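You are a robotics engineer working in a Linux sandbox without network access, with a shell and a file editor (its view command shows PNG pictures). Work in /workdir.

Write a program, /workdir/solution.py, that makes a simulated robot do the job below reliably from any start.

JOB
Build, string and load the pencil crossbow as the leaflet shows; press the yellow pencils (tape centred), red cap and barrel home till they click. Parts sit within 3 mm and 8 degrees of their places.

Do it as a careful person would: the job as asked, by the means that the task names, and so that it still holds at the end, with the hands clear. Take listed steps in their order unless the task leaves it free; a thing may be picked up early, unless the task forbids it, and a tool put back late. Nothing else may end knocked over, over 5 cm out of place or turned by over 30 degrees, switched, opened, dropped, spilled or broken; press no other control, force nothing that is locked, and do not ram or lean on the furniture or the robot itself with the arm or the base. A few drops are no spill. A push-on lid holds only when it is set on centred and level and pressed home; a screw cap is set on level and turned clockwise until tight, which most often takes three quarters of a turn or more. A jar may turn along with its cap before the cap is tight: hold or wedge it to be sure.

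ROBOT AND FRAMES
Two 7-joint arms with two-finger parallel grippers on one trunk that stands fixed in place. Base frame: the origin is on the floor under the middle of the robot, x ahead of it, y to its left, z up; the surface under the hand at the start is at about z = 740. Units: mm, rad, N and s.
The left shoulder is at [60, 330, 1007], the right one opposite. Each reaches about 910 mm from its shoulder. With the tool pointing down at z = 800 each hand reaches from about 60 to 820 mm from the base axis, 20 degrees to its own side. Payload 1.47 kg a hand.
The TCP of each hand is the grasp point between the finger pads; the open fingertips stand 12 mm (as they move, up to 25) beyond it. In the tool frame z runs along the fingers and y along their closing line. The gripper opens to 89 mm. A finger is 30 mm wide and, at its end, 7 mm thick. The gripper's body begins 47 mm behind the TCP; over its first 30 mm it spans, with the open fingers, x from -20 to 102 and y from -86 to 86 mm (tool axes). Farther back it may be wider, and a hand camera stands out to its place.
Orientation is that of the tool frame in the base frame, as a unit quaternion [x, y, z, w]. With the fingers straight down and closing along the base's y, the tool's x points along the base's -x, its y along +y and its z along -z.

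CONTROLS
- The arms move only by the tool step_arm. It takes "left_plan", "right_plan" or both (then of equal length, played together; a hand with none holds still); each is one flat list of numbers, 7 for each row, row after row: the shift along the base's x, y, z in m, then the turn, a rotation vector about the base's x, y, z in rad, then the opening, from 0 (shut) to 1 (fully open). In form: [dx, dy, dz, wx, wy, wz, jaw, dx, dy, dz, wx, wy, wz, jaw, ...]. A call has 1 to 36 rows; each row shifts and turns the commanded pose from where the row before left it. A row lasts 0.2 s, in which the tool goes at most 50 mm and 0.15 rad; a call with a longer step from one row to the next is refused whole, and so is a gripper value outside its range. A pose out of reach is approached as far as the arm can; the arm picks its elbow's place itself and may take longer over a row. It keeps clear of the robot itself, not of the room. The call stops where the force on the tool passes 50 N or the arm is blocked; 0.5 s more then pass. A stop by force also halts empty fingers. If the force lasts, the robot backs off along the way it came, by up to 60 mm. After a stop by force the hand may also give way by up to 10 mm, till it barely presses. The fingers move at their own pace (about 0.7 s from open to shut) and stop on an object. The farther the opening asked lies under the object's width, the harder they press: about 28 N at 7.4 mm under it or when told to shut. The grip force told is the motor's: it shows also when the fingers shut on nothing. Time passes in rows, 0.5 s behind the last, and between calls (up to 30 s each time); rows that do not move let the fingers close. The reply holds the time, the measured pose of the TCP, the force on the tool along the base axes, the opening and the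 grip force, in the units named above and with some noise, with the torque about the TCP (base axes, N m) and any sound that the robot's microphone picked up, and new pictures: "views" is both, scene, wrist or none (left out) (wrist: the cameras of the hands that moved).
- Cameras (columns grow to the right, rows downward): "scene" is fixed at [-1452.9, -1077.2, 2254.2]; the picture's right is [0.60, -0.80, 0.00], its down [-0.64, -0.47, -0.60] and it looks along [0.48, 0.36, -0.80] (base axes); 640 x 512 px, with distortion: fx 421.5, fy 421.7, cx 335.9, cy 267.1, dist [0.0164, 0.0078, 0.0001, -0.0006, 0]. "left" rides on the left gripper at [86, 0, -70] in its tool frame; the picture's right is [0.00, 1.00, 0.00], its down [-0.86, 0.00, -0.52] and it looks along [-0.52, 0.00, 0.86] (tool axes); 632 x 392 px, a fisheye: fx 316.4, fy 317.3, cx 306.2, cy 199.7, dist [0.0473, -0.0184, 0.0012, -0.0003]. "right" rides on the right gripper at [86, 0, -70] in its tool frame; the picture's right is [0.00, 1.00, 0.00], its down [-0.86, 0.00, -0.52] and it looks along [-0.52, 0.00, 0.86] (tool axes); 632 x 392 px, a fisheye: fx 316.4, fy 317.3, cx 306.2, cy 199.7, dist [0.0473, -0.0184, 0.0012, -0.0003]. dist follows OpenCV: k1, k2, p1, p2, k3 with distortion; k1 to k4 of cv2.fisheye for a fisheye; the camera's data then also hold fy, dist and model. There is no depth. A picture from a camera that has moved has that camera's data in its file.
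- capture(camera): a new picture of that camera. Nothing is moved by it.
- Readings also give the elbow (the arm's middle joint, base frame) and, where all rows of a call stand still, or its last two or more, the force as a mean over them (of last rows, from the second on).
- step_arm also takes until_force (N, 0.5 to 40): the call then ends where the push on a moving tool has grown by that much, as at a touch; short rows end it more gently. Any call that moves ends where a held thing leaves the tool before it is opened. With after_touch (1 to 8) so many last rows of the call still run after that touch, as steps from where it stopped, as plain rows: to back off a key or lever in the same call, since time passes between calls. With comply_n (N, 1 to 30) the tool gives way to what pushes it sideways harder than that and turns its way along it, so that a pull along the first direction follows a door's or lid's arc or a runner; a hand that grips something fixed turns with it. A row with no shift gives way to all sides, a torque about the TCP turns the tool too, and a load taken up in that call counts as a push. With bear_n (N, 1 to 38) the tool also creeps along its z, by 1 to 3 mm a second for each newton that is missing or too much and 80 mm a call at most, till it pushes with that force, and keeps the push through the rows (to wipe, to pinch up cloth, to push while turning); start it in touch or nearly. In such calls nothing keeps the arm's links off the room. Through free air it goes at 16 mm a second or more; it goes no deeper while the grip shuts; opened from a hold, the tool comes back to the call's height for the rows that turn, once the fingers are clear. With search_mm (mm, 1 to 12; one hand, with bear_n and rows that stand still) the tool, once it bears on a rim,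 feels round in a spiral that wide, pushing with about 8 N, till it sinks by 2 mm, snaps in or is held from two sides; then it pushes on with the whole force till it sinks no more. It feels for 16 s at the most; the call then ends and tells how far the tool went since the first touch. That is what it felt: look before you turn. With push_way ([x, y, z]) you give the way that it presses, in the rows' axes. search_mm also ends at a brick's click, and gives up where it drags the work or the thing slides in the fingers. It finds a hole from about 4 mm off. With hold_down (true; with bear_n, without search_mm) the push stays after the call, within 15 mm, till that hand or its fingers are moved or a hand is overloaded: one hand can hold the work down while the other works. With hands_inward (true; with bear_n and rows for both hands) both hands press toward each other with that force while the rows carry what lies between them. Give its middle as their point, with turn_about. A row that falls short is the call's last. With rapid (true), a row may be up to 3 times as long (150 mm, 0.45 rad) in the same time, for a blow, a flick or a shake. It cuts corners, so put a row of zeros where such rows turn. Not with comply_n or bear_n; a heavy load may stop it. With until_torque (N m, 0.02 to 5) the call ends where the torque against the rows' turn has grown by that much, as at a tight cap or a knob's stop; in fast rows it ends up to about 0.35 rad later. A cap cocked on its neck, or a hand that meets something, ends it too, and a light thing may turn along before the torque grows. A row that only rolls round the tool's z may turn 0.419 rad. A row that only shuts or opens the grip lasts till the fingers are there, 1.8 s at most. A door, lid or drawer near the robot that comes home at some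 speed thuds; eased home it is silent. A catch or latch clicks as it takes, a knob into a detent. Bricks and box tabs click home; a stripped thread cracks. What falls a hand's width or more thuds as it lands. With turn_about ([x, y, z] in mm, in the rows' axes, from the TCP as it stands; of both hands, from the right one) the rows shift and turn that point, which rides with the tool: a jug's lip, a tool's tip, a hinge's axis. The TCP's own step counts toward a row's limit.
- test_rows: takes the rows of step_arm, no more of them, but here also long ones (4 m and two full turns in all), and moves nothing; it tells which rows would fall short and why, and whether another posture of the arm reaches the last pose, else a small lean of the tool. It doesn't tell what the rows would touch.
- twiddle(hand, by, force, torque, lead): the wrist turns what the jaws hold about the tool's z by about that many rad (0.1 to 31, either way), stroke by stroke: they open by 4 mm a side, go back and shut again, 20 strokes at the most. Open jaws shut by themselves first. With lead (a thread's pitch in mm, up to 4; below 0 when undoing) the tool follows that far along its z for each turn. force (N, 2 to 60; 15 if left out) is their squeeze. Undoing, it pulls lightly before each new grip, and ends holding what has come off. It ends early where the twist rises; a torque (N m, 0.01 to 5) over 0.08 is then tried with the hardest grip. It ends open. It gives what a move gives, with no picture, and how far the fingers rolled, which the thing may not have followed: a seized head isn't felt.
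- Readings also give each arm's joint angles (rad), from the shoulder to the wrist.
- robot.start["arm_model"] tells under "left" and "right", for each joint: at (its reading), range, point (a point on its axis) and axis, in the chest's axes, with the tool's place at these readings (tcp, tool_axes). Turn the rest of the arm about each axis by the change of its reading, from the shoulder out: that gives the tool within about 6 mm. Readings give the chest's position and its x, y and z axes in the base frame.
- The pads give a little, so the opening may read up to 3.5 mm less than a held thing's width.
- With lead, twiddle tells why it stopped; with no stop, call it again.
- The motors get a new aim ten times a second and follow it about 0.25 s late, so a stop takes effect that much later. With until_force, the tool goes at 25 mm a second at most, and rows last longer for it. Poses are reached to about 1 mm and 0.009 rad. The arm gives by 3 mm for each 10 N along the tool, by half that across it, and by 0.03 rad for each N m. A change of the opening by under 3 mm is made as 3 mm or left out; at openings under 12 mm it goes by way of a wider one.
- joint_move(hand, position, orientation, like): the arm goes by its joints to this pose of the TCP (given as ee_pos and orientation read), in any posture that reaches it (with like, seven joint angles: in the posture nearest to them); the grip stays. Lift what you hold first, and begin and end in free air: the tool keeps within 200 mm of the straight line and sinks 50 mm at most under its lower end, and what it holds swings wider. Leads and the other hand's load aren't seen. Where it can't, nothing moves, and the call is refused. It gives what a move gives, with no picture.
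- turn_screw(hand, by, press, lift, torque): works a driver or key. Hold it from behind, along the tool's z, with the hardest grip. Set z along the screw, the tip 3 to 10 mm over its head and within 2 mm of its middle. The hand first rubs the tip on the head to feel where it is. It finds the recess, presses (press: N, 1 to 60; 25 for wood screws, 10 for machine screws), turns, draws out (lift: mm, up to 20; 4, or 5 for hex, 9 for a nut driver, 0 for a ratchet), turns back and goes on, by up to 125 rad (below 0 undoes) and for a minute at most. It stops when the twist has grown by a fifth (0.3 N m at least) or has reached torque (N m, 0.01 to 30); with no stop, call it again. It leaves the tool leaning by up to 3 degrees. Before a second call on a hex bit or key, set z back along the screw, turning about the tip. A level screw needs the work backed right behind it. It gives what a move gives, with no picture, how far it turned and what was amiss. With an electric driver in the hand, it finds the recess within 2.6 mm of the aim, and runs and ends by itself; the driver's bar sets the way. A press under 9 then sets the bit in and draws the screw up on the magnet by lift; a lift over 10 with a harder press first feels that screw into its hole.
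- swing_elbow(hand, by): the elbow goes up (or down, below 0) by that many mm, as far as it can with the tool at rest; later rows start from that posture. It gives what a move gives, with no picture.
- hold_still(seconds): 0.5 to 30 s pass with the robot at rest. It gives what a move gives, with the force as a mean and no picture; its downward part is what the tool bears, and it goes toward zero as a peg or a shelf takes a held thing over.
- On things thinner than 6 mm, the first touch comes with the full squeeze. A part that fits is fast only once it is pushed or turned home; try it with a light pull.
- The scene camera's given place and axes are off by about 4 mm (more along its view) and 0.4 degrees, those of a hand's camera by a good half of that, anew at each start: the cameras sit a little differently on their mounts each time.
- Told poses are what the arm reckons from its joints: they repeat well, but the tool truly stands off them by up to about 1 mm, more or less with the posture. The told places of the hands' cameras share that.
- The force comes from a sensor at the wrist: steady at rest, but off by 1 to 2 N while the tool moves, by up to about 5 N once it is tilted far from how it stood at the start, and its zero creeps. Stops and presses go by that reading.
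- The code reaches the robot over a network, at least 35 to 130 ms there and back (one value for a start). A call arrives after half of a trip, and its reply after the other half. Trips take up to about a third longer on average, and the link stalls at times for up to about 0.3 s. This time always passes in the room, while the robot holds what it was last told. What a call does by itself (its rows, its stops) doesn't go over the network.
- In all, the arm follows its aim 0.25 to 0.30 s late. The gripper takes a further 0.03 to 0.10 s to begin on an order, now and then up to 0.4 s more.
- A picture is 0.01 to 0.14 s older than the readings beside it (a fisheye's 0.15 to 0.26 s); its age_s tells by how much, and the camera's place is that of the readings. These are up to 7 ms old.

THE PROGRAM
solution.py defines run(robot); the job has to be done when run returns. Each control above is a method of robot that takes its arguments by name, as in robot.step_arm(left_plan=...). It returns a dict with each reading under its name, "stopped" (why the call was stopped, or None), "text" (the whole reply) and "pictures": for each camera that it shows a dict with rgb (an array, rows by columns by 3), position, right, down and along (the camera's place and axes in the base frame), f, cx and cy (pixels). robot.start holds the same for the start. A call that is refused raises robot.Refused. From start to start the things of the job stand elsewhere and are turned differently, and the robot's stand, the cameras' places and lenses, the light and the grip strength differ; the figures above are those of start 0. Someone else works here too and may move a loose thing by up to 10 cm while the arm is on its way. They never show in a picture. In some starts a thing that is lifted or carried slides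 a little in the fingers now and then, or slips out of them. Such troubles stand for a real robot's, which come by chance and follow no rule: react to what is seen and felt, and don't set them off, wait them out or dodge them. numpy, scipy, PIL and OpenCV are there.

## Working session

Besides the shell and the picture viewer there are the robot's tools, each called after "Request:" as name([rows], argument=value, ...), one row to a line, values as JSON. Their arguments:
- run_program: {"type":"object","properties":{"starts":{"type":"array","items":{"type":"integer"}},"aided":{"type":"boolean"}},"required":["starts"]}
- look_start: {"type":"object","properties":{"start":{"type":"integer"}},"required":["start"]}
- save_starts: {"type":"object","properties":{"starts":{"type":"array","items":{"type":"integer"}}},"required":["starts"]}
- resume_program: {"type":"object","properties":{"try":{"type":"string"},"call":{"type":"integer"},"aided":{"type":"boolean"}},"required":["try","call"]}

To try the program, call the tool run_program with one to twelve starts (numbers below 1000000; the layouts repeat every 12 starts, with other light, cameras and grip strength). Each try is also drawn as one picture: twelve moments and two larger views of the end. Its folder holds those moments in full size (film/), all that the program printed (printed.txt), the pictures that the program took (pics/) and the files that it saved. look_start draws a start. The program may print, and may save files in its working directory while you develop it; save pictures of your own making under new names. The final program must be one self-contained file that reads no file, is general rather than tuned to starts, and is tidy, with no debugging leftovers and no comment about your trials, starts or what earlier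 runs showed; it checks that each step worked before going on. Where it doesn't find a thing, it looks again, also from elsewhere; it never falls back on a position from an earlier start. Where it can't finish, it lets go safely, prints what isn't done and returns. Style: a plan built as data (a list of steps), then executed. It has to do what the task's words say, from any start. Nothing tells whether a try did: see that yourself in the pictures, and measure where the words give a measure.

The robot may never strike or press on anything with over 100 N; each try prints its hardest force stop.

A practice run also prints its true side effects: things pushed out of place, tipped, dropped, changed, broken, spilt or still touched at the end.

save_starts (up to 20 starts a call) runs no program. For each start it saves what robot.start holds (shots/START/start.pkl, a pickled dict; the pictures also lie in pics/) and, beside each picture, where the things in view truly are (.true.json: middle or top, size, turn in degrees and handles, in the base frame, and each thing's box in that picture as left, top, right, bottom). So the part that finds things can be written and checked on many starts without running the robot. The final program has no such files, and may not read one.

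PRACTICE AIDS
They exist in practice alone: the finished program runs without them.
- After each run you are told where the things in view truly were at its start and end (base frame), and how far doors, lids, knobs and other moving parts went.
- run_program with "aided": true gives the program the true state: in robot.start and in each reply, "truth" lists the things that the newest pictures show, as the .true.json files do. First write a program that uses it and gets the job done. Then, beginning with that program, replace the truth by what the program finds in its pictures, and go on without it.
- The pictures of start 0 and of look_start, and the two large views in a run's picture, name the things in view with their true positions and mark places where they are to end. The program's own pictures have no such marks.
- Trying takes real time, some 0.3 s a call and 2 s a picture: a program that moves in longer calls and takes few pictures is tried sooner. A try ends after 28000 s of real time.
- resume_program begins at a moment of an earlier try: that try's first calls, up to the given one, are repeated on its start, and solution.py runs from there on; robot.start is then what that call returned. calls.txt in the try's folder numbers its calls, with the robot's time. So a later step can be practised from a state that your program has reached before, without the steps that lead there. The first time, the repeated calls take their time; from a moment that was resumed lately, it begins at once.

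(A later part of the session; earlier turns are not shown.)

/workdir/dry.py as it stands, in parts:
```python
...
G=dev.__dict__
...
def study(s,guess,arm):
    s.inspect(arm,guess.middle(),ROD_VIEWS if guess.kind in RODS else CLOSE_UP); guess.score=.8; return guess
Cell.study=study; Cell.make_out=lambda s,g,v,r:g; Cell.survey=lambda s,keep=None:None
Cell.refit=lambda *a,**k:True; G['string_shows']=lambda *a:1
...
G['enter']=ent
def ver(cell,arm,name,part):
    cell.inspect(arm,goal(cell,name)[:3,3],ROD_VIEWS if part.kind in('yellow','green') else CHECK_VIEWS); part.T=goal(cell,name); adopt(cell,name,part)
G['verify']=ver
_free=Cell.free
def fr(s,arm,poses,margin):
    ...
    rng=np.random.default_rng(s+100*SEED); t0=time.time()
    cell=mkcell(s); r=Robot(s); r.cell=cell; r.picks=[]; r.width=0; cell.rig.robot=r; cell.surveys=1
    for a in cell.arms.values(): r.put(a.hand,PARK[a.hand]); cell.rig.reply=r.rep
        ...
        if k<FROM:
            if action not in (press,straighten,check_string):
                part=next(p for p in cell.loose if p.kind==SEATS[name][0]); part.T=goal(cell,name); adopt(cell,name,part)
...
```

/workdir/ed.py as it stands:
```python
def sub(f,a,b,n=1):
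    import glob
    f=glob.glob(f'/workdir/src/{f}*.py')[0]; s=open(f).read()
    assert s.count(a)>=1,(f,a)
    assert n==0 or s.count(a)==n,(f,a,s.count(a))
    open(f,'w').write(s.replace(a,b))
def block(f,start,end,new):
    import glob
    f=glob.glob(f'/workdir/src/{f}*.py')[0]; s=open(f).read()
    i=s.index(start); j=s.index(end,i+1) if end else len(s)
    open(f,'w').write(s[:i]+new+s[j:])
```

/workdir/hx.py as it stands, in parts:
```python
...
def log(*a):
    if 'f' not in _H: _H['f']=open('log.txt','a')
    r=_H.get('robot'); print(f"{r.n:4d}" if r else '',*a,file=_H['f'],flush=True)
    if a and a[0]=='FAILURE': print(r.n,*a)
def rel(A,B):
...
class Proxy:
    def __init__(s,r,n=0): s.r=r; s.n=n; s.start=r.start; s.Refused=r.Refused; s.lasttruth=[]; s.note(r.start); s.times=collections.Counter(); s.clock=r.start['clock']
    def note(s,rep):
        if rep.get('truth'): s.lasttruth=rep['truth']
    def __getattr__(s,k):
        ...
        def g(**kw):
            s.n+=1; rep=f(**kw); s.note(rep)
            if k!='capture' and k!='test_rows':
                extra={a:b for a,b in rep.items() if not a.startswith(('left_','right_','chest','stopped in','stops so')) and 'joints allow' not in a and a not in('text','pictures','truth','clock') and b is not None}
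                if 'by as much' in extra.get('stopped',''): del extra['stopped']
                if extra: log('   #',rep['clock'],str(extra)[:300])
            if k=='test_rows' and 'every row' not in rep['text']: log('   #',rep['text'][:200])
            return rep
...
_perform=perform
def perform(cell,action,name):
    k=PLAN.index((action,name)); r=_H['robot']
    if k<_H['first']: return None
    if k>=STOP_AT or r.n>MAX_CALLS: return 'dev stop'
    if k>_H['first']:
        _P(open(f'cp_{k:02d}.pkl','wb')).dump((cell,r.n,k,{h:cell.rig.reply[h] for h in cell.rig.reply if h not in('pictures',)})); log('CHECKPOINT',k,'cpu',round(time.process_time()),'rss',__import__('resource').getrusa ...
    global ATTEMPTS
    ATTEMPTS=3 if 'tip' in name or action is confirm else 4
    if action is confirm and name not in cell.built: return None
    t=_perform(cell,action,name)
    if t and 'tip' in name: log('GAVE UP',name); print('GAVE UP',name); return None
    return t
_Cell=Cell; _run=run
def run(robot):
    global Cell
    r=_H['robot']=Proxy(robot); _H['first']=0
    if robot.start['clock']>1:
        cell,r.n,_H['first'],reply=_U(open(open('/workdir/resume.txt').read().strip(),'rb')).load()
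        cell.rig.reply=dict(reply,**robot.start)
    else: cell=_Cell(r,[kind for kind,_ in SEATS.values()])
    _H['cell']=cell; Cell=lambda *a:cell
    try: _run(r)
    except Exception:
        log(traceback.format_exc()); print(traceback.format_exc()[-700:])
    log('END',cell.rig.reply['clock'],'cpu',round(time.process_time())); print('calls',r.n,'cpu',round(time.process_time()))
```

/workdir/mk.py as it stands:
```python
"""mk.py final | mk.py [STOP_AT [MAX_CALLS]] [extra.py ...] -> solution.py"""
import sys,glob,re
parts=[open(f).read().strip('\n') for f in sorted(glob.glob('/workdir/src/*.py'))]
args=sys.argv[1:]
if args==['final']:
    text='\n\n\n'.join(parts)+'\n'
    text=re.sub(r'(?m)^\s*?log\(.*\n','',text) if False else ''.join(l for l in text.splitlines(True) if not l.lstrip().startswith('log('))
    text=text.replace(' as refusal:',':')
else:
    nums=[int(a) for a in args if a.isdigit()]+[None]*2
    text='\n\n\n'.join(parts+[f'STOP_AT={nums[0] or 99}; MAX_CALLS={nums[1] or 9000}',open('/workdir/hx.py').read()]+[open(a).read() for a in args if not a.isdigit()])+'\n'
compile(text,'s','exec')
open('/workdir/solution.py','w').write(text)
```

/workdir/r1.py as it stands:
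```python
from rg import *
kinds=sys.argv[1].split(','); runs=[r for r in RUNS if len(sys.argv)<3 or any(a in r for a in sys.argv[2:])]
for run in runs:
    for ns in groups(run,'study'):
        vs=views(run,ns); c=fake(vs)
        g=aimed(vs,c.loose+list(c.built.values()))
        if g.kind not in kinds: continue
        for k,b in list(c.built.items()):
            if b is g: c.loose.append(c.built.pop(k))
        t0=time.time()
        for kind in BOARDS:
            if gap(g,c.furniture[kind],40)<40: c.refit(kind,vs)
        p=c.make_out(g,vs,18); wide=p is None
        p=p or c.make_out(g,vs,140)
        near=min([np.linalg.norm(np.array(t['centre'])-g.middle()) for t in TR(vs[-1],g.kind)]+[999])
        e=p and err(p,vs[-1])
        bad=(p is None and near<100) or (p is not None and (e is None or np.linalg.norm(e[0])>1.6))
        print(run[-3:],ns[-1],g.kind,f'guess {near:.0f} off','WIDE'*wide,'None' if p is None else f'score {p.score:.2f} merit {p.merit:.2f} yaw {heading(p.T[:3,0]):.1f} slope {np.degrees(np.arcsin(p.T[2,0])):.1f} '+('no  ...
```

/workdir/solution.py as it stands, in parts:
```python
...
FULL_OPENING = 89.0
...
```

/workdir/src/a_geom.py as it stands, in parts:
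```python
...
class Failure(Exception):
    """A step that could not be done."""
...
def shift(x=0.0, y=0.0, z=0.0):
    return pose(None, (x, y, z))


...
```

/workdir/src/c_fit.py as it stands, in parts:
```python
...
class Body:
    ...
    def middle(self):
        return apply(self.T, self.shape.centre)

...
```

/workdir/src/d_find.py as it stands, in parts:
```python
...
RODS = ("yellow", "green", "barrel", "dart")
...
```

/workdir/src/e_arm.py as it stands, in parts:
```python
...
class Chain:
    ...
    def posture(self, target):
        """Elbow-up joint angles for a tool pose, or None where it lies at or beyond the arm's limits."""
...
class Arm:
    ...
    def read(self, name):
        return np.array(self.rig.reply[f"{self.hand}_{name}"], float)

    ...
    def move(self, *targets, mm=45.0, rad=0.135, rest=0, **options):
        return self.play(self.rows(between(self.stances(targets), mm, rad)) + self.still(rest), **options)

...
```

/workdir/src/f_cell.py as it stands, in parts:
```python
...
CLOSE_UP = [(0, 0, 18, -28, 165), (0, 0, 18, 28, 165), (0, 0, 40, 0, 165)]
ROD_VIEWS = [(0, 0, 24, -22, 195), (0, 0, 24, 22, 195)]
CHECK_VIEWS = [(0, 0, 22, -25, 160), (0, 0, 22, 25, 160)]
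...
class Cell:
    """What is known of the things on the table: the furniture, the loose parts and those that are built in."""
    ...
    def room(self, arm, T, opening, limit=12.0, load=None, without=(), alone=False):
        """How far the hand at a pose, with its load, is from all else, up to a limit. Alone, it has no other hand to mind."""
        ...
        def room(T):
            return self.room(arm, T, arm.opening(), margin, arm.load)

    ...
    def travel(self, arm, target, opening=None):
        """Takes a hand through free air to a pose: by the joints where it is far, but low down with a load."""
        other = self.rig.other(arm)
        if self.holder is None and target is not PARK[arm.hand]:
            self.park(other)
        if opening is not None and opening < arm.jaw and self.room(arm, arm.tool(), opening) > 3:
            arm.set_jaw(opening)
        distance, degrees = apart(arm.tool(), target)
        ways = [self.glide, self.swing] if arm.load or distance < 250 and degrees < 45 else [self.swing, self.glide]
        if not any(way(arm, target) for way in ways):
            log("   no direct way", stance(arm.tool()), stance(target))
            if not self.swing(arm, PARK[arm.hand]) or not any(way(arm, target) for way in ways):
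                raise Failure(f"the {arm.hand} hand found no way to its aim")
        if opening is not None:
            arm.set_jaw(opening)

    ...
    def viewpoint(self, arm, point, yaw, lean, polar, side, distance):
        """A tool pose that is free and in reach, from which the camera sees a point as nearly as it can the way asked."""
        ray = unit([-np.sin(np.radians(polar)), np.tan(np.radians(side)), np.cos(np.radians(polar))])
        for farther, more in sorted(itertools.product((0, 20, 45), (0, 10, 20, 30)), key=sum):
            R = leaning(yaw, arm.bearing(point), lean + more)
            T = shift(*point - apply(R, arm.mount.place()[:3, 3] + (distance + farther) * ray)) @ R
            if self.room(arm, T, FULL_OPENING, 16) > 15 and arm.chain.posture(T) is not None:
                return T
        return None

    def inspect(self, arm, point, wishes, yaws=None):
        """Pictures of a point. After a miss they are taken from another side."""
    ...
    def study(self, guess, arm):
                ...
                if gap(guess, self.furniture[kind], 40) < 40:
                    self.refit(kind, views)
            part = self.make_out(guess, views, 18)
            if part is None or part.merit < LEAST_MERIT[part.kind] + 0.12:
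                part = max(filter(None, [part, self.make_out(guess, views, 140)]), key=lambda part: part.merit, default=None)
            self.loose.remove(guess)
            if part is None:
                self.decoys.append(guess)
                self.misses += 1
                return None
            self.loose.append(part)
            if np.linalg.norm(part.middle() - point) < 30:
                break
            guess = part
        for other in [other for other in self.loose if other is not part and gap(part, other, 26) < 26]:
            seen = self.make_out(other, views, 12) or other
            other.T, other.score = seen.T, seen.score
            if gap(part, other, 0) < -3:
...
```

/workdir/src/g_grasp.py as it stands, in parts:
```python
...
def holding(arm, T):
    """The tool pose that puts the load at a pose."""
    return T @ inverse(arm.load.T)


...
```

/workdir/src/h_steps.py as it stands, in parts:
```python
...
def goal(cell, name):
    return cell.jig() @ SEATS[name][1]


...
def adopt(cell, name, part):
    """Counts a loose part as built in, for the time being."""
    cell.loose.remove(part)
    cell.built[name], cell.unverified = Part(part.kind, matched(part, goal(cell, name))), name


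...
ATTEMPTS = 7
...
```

```bash
cd /workdir; python - <<'E'
s=open('hx.py').read()
a=s.index("    global ATTEMPTS"); b=s.index("_Cell=Cell")
s=s[:a]+"    return _perform(cell,action,name)\nATTEMPTS=5\nclass Enough(BaseException): pass\n"+s[b:]
s=s.replace("            s.n+=1; rep=f(**kw); s.note(rep)","            if s.n>MAX_CALLS or s.fails>MAX_FAILS: raise Enough()\n            s.n+=1; rep=f(**kw); s.note(rep)")
s=s.replace("s.lasttruth=[]; s.note","s.lasttruth=[]; s.fails=0; s.note")
s=s.replace("    if a and a[0]=='FAILURE': print(r.n,*a)","    if a and a[0]=='FAILURE': print(r.n,*a); r.fails+=1\nMAX_FAILS=7")
s=s.replace("    except Exception:\n","    except Enough: print('enough'); log('ENOUGH')\n    except Exception:\n")
s=s.replace(" or r.n>MAX_CALLS: return 'dev stop'",": return 'dev stop'")
open('hx.py','w').write(s)
s=open('dry.py').read()
a=s.index("def ver("); b=s.index("_free=Cell.free")
s=s[:a]+'''PUSHED=[a[7:].replace('_',' ') for a in args if a.startswith('pushed=')]
def ver(cell,arm,name):
    part=cell.built[name]; cell.inspect(arm,goal(cell,name)[:3,3],ROD_VIEWS if part.kind in('yellow','green') else CHECK_VIEWS)
    if name in PUSHED and not hasattr(part,'done') and name not in cell.pushed and (part.kind!='band' or name.replace('band','tip') in cell.built):
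        cell.pushed.append(name); part.T=goal(cell,name)@shift({'band':8,'barrel':3}.get(part.kind,-3))
    return True
G['examine']=ver
def sl(cell,arm,T,thread): arm.move(holding(arm,T))
G['slide']=sl
'''+s[b:]
s=s.replace("r.picks=[];","r.picks=[]; cell.pushed=[];")
s=s.replace("if action not in (press,straighten,check_string):","if action not in (press,straighten,check_string,confirm):")
s=s.replace("part.T=goal(cell,name); adopt(cell,name,part)\n            continue","part.T=goal(cell,name); adopt(cell,name,part); cell.unverified=None\n            continue")
s=s.replace("""    s.inspect(arm,guess.middle(),ROD_VIEWS if guess.kind in RODS else CLOSE_UP); guess.score=.8; return guess
Cell.study=study; Cell.make_out=lambda s,g,v,r:g;""","""    pass
def mo(s,g,v,r):
    g.score=.8; g.merit=2; return g
Cell.make_out=mo;""")
open('dry.py','w').write(s)
E
cat p1.py | head -40; export OMP_NUM_THREADS=1; time python dry.py from=0 0 1 2 3 2>&1 | tail -30
```

```text
from dev import *
import dev
exec(open('/workdir/hx.py').read().split('class Proxy')[0].replace("def log(","def log_("),dev.__dict__)
dev.VERB=1
class Fake:
    Refused=KeyError
    def __init__(s,k): s.start=pickle.load(open(f'/workdir/shots/{k}/start.pkl','rb'))
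def mkcell(s):
    cell=Cell(Fake(s),[k for k,_ in SEATS.values()])
    c=pickle.load(open(f'/workdir/v/cal{s}.pkl','rb'))
    for k,T in zip(('jig','rack','tray','leaflet'),c['T']): cell.furniture[k]=Part(k,T)
    for k,T,_ in pickle.load(open(f'/workdir/v/parts{s}.pkl','rb')): cell.loose.append(Part(k,T))
    for k in RODS:
        for t in truth(s):
            if t['name']==NAMES[k]: cell.loose.append(Part(k,shift(*t['centre'])@turn(EZ,t['yaw']+90*(k=='yellow'))@shift(*-SHAPES[k].centre)))
    return cell
if __name__=='__main__':
  for s in map(int,sys.argv[1:]):
    cell=mkcell(s); print('=== layout',s)
    for action,name in PLAN:
        if action in (press,confirm): continue
        kind=SEATS[name][0]; G=goal(cell,name); t0=time.time()
        part=min((p for p in cell.loose if p.kind==kind),key=lambda p:np.linalg.norm(p.middle()-G[:3,3]))
        if action is lay: seat=Seat([G],HANDS,11*(kind in RODS),0)
        else:
            thread=THREADS[kind]; seat=Seat([out_from(G,thread,*at) for at in ((thread.rest,thread.rise),(thread.entry+4,0),(max(thread.stop,0),0))],thread.hands,0,0)
        c=choose(cell,part,[seat],True); print('      ^',name,'tilt',round(angle(part.T[:3,2],EZ)),'t',round(time.time()-t0,1))
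        cell.loose.remove(part); cell.built[name]=Part(kind,G)
== layout 0 calls 634 picks r1.1 l0.2 l2.4 l0.1 l2.3 r2.9 r1.6 r1.0 l0.9 l1.8 l1.8 r1.7 l1.0 r1.9 l0.6 warn [] t 16
== layout 1 calls 629 picks r1.2 l0.1 l2.3 l0.2 l2.4 r1.2 r3.4 r1.0 l1.2 r2.1 l1.9 r2.1 r0.7 r1.9 l0.3 warn [] t 17
== layout 2 calls 682 picks r1.1 l0.3 l2.4 l0.2 l2.4 r1.3 r1.0 r0.8 r13.8 r1.4 l1.8 r2.1 l1.9 r1.9 r1.2 r1.9 r0.3 warn [] t 16
== layout 3 calls 631 picks r1.2 l0.2 l2.4 l0.1 l2.3 r1.2 r1.1 r1.5 l1.3 r0.0 l1.8 r1.1 l0.5 r2.6 l0.3 warn [] t 13
real	1m3.244s
user	1m2.753s
sys	0m0.124s
```

```bash
cd /workdir; export OMP_NUM_THREADS=1; time python dry.py from=0 pushed=left_band pushed=right_band pushed=peg pushed=first_yellow_pencil pushed=second_yellow_pencil pushed=second_green_pencil pushed=first_green_pencil pushed=barrel pushed=right_tip 4 5 6 7 8 9 10 11 2>&1 | tail -60; grep -c . v/r1a.txt; grep "<<<\|WIDE" v/r1a.txt | tail -n +12
```

```text
FAILURE the right band had moved out of its place confirm
FAILURE the left band had moved out of its place confirm
== layout 4 calls 1017 picks r2.3 l0.1 l2.3 l0.2 l2.3 r1.8 r1.0 r1.2 l1.2 l0.3 r1.9 l1.8 r1.0 r0.3 r0.3 r1.2 r1.1 l0.4 r1.9 r0.3 r1.2 r1.9 l0.3 warn [] t 25
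FAILURE the right band had moved out of its place confirm
FAILURE the left band had moved out of its place confirm
== layout 5 calls 1035 picks r3.5 l0.1 l2.3 l0.2 l2.4 r1.6 r1.0 r1.6 r13.8 r1.4 l2.2 l0.3 r3.6 l2.0 r1.2 r0.3 r0.3 r1.2 r2.2 l0.9 r3.4 r1.3 r2.3 r3.4 l0.9 warn [] t 24
FAILURE the right band had moved out of its place confirm
FAILURE the left band had moved out of its place confirm
== layout 6 calls 1010 picks l2.0 l0.1 l2.3 l0.2 l2.3 r1.3 r1.0 r1.0 l2.0 l0.3 r0.0 l1.8 r2.0 r0.3 r0.3 r1.2 r1.6 r1.2 r1.9 r0.3 r1.2 r1.9 l0.3 warn [] t 20
FAILURE the right band had moved out of its place confirm
FAILURE the left band had moved out of its place confirm
== layout 7 calls 997 picks r1.2 l0.2 l2.4 l0.1 l2.3 l1.5 r1.8 r1.0 l1.4 l0.3 r2.4 l1.8 r1.8 r0.3 r0.3 r1.2 r1.0 l0.7 r2.1 r0.4 r1.2 r2.1 l0.4 warn [] t 23
FAILURE the right band had moved out of its place confirm
FAILURE the left band had moved out of its place confirm
== layout 8 calls 994 picks r2.3 l0.1 l2.3 l0.2 l2.3 r1.7 r1.0 r1.0 l1.1 l0.3 r1.8 l1.8 r2.2 r0.3 r0.3 r1.2 r2.1 l0.6 r1.9 r0.3 r1.2 r1.9 r0.3 warn [] t 21
FAILURE the right band had moved out of its place confirm
FAILURE the left band had moved out of its place confirm
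== layout 9 calls 1000 picks l1.2 l0.1 l2.3 l0.1 l2.3 r1.7 r1.0 r1.0 l0.6 l0.3 r2.4 l1.8 r1.1 r0.3 r0.3 r1.2 r1.1 l0.9 r1.9 r0.3 r1.2 r1.9 l0.3 warn [] t 18
FAILURE the right band had moved out of its place confirm
FAILURE the left band had moved out of its place confirm
== layout 10 calls 1027 picks l1.2 l0.1 l2.3 l0.2 l2.3 r2.2 r1.0 r1.2 r0.7 l1.9 l0.3 r0.0 l1.8 r0.9 r0.3 r0.3 r1.2 r1.6 r0.7 r1.9 r0.3 r1.2 r1.9 l0.3 warn [] t 19
FAILURE the right band had moved out of its place confirm
FAILURE the left hand found no way to its aim second_tip>locate>study>inspect>travel
FAILURE the left hand found no way to its aim second_tip>locate>study>inspect>travel
FAILURE the left hand found no way to its aim second_tip>locate>study>inspect>travel
FAILURE the left hand found no way to its aim second_tip>locate>study>inspect>travel
FAILURE the left hand found no way to its aim second_tip>locate>study>inspect>travel
FAILURE the left hand found no way to its aim second_tip>locate>study>inspect>travel
FAILURE the left hand found no way to its aim second_tip>locate>study>inspect>travel
STOPPED left tip the left hand found no way to its aim
== layout 11 calls 810 picks l1.1 l0.1 l2.3 l0.2 l2.3 r2.8 r0.9 r2.8 l1.3 l0.3 l2.2 l1.8 r1.5 r0.3 r0.3 r1.2 r1.3 l0.2 warn [] t 19
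82
113 695 tip guess 1 off  score 0.77 merit 2.04 yaw -172.1 slope 0.0 err [-0.68  1.44  0.42] tyaw -23.0 ttilt 90 11.2s <<<<
113 739 tip guess 2 off  score 0.70 merit 2.05 yaw -167.9 slope -0.0 err [ 0.91  1.91 -0.68] tyaw 102.0 ttilt 0 5.5s <<<<
113 748 tip guess 1 off  score 0.58 merit 1.97 yaw -172.1 slope 0.7 err [ 0.71  1.42 -0.63] tyaw 49.0 ttilt 90 11.2s <<<<
113 1177 band guess 152 off WIDE score 0.68 merit 1.50 yaw 1.0 slope -18.0 err [ 47.83 140.36 -26.12] tyaw 89.0 ttilt 0 7.5s <<<<
113 1186 band guess 39 off WIDE None 11.3s <<<<
113 1218 band guess 128 off WIDE None 9.9s 
113 1265 band guess 493 off WIDE None 13.0s 
113 1274 band guess 596 off WIDE None 13.3s 
115 700 tip guess 57 off WIDE score 0.67 merit 1.74 yaw -94.3 slope -0.7 err [-0.32  0.17  0.15] tyaw -49.0 ttilt 90 9.9s 
115 727 tip guess 1 off  score 0.63 merit 1.65 yaw 122.8 slope -0.0 err [ 0.26 -0.85  1.6 ] tyaw 32.0 ttilt 0 9.8s <<<<
115 778 tip guess 70 off WIDE score 0.81 merit 1.92 yaw 130.8 slope 0.4 err [ 0.16  0.08 -0.06] tyaw 41.0 ttilt 0 9.5s 
115 847 tip guess 87 off WIDE score 0.86 merit 2.05 yaw 106.1 slope -83.9 err [-3.67 13.82  1.83] tyaw 14.0 ttilt 96 13.1s <<<<
115 856 tip guess 15 off  score 0.84 merit 2.00 yaw 101.8 slope -83.9 err [-3.1  13.81  1.9 ] tyaw 14.0 ttilt 96 9.4s <<<<
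real	2m49.089s
user	2m47.319s
sys	0m0.136s
```

```bash
cd /workdir; export OMP_NUM_THREADS=1; python dry.py -v from=0 pushed=right_band 11 2>&1 | grep -A14 "STEP second_tip left tip 0" | cut -c1-200;  python dry.py from=0 11 2>&1 | tail -3
```

```text
STEP second_tip left tip 0 0.0
   studied tip [364.58 100.59 779.93] tilt 0.0 yaw -136.1 0.8 
   choose tip 168 336 1 1 left cost 0.25 w 6.2 open 17.2 drop 0.0 tip [-5.45  0.   13.99] lean 0>0 yaw -116>-79 seatcost 0.0
   picked [ 0.  0.  0. -0.  0. -0.] opening 6.2 width 6.2 force [0. 0. 0.]
   lowered [ 0.  0. -3.  0. -0.  0.] None
   no direct way [436.3  134.56 880.    -0.    -0.     0.   -79.09] [436.3  134.56 846.08  -0.    -0.     0.   -79.09]
FAILURE the left hand found no way to its aim second_tip>locate>study>inspect>travel
STEP second_tip left tip 1 0.0
   no direct way [436.3  134.56 880.    -0.    -0.     0.   -79.09] [436.3  134.56 846.08  -0.    -0.     0.   -79.09]
FAILURE the left hand found no way to its aim second_tip>locate>study>inspect>travel
STEP second_tip left tip 2 0.0
   no direct way [436.3  134.56 880.    -0.    -0.     0.   -79.09] [436.3  134.56 846.08  -0.    -0.     0.   -79.09]
FAILURE the left hand found no way to its aim second_tip>locate>study>inspect>travel
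STEP second_tip left tip 3 0.0
   no direct way [436.3  134.56 880.    -0.    -0.     0.   -79.09] [436.3  134.56 846.08  -0.    -0.     0.   -79.09]
== layout 11 calls 638 picks l1.1 l0.1 l2.3 l0.2 l2.3 r2.8 r0.9 r2.8 l1.3 l2.2 l1.8 r1.5 r0.9 r1.9 r0.3 warn [] t 15
```

```bash
cd /workdir; cat > e1.py <<'E'
from ed import *
sub('f','''            if self.room(arm, T, FULL_OPENING, 16) > 15 and arm.chain.posture(T) is not None:''','''            if self.room(arm, T, FULL_OPENING, 16) > 15 and self.room(arm, T, arm.jaw, 5) > 4 and arm.chain.posture(T) is not None:''')
sub('f','''                raise Failure(f"the {arm.hand} hand found no way to its aim")''','''                self.misses += 1
                raise Failure(f"the {arm.hand} hand found no way to its aim")''')
E
python e1.py; export OMP_NUM_THREADS=1; python dry.py from=0 pushed=right_band pushed=left_band 11 2>&1 | tail -3; sleep 120; grep -c . v/r1a.txt; grep "<<<\|WIDE" v/r1a.txt | tail -n +25; pgrep -f r1.py
```

```text
FAILURE the right band had moved out of its place confirm
FAILURE the left band had moved out of its place confirm
== layout 11 calls 889 picks l1.1 l0.1 l2.3 l0.2 l2.3 r2.8 r0.9 r2.8 l1.3 l2.2 l1.8 r1.5 r0.3 r1.2 r1.3 l0.2 r1.9 r0.3 r1.2 r1.9 r0.3 warn [] t 21
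97
115 909 tip guess 93 off WIDE score 0.61 merit 1.79 yaw -1.3 slope -30.9 err [ 4.71 -1.04 -5.71] tyaw -85.0 ttilt 90 8.8s <<<<
115 978 tip guess 409 off WIDE None 12.3s 
115 987 tip guess 357 off WIDE None 14.2s 
115 998 tip guess 338 off WIDE None 16.4s 
115 1009 tip guess 327 off WIDE None 13.8s 
115 1018 tip guess 285 off WIDE None 20.8s 
115 1066 tip guess 322 off WIDE None 14.6s 
115 1077 tip guess 273 off WIDE None 20.2s 
115 1121 tip guess 326 off WIDE None 14.8s 
115 1165 tip guess 297 off WIDE None 10.7s 
115 1209 tip guess 306 off WIDE None 16.8s 
115 1220 tip guess 380 off WIDE None 20.1s 
12784
```

```bash
cd /workdir; pkill -f r1.py; awk '/score/ && !/<<</' v/r1a.txt | awk '{for(i=1;i<=NF;i++) if($i=="merit") print $3,$(i+1)}' | sort | awk '{a[$1]=a[$1]" "$2} END{for(k in a) print k,a[k]}'; python mk.py 99 2000; free -m
```

```text
cap  1.95 2.02 2.05 2.08 2.10 2.10 2.12 2.24 2.24 2.24 2.26 2.26
tip  1.74 1.74 1.79 1.84 1.85 1.87 1.88 1.92 1.93 1.93 1.94 1.97 1.98 1.98 1.98 2.00 2.00 2.00 2.05 2.09 2.16 2.17 2.17 2.23 2.28 2.31 2.43 2.46
saddle  1.90 1.96 2.04 2.10 2.18 2.24 2.25
peg  1.34 1.35 1.40 1.45 1.46 1.46 1.55
band  1.48 1.53 1.58 1.58 1.59 1.59 1.59 1.60 1.61 1.62 1.65
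               total        used        free      shared  buff/cache   available
Mem:            3984         395        3220          13         608        3588
Swap:              0           0           0
```

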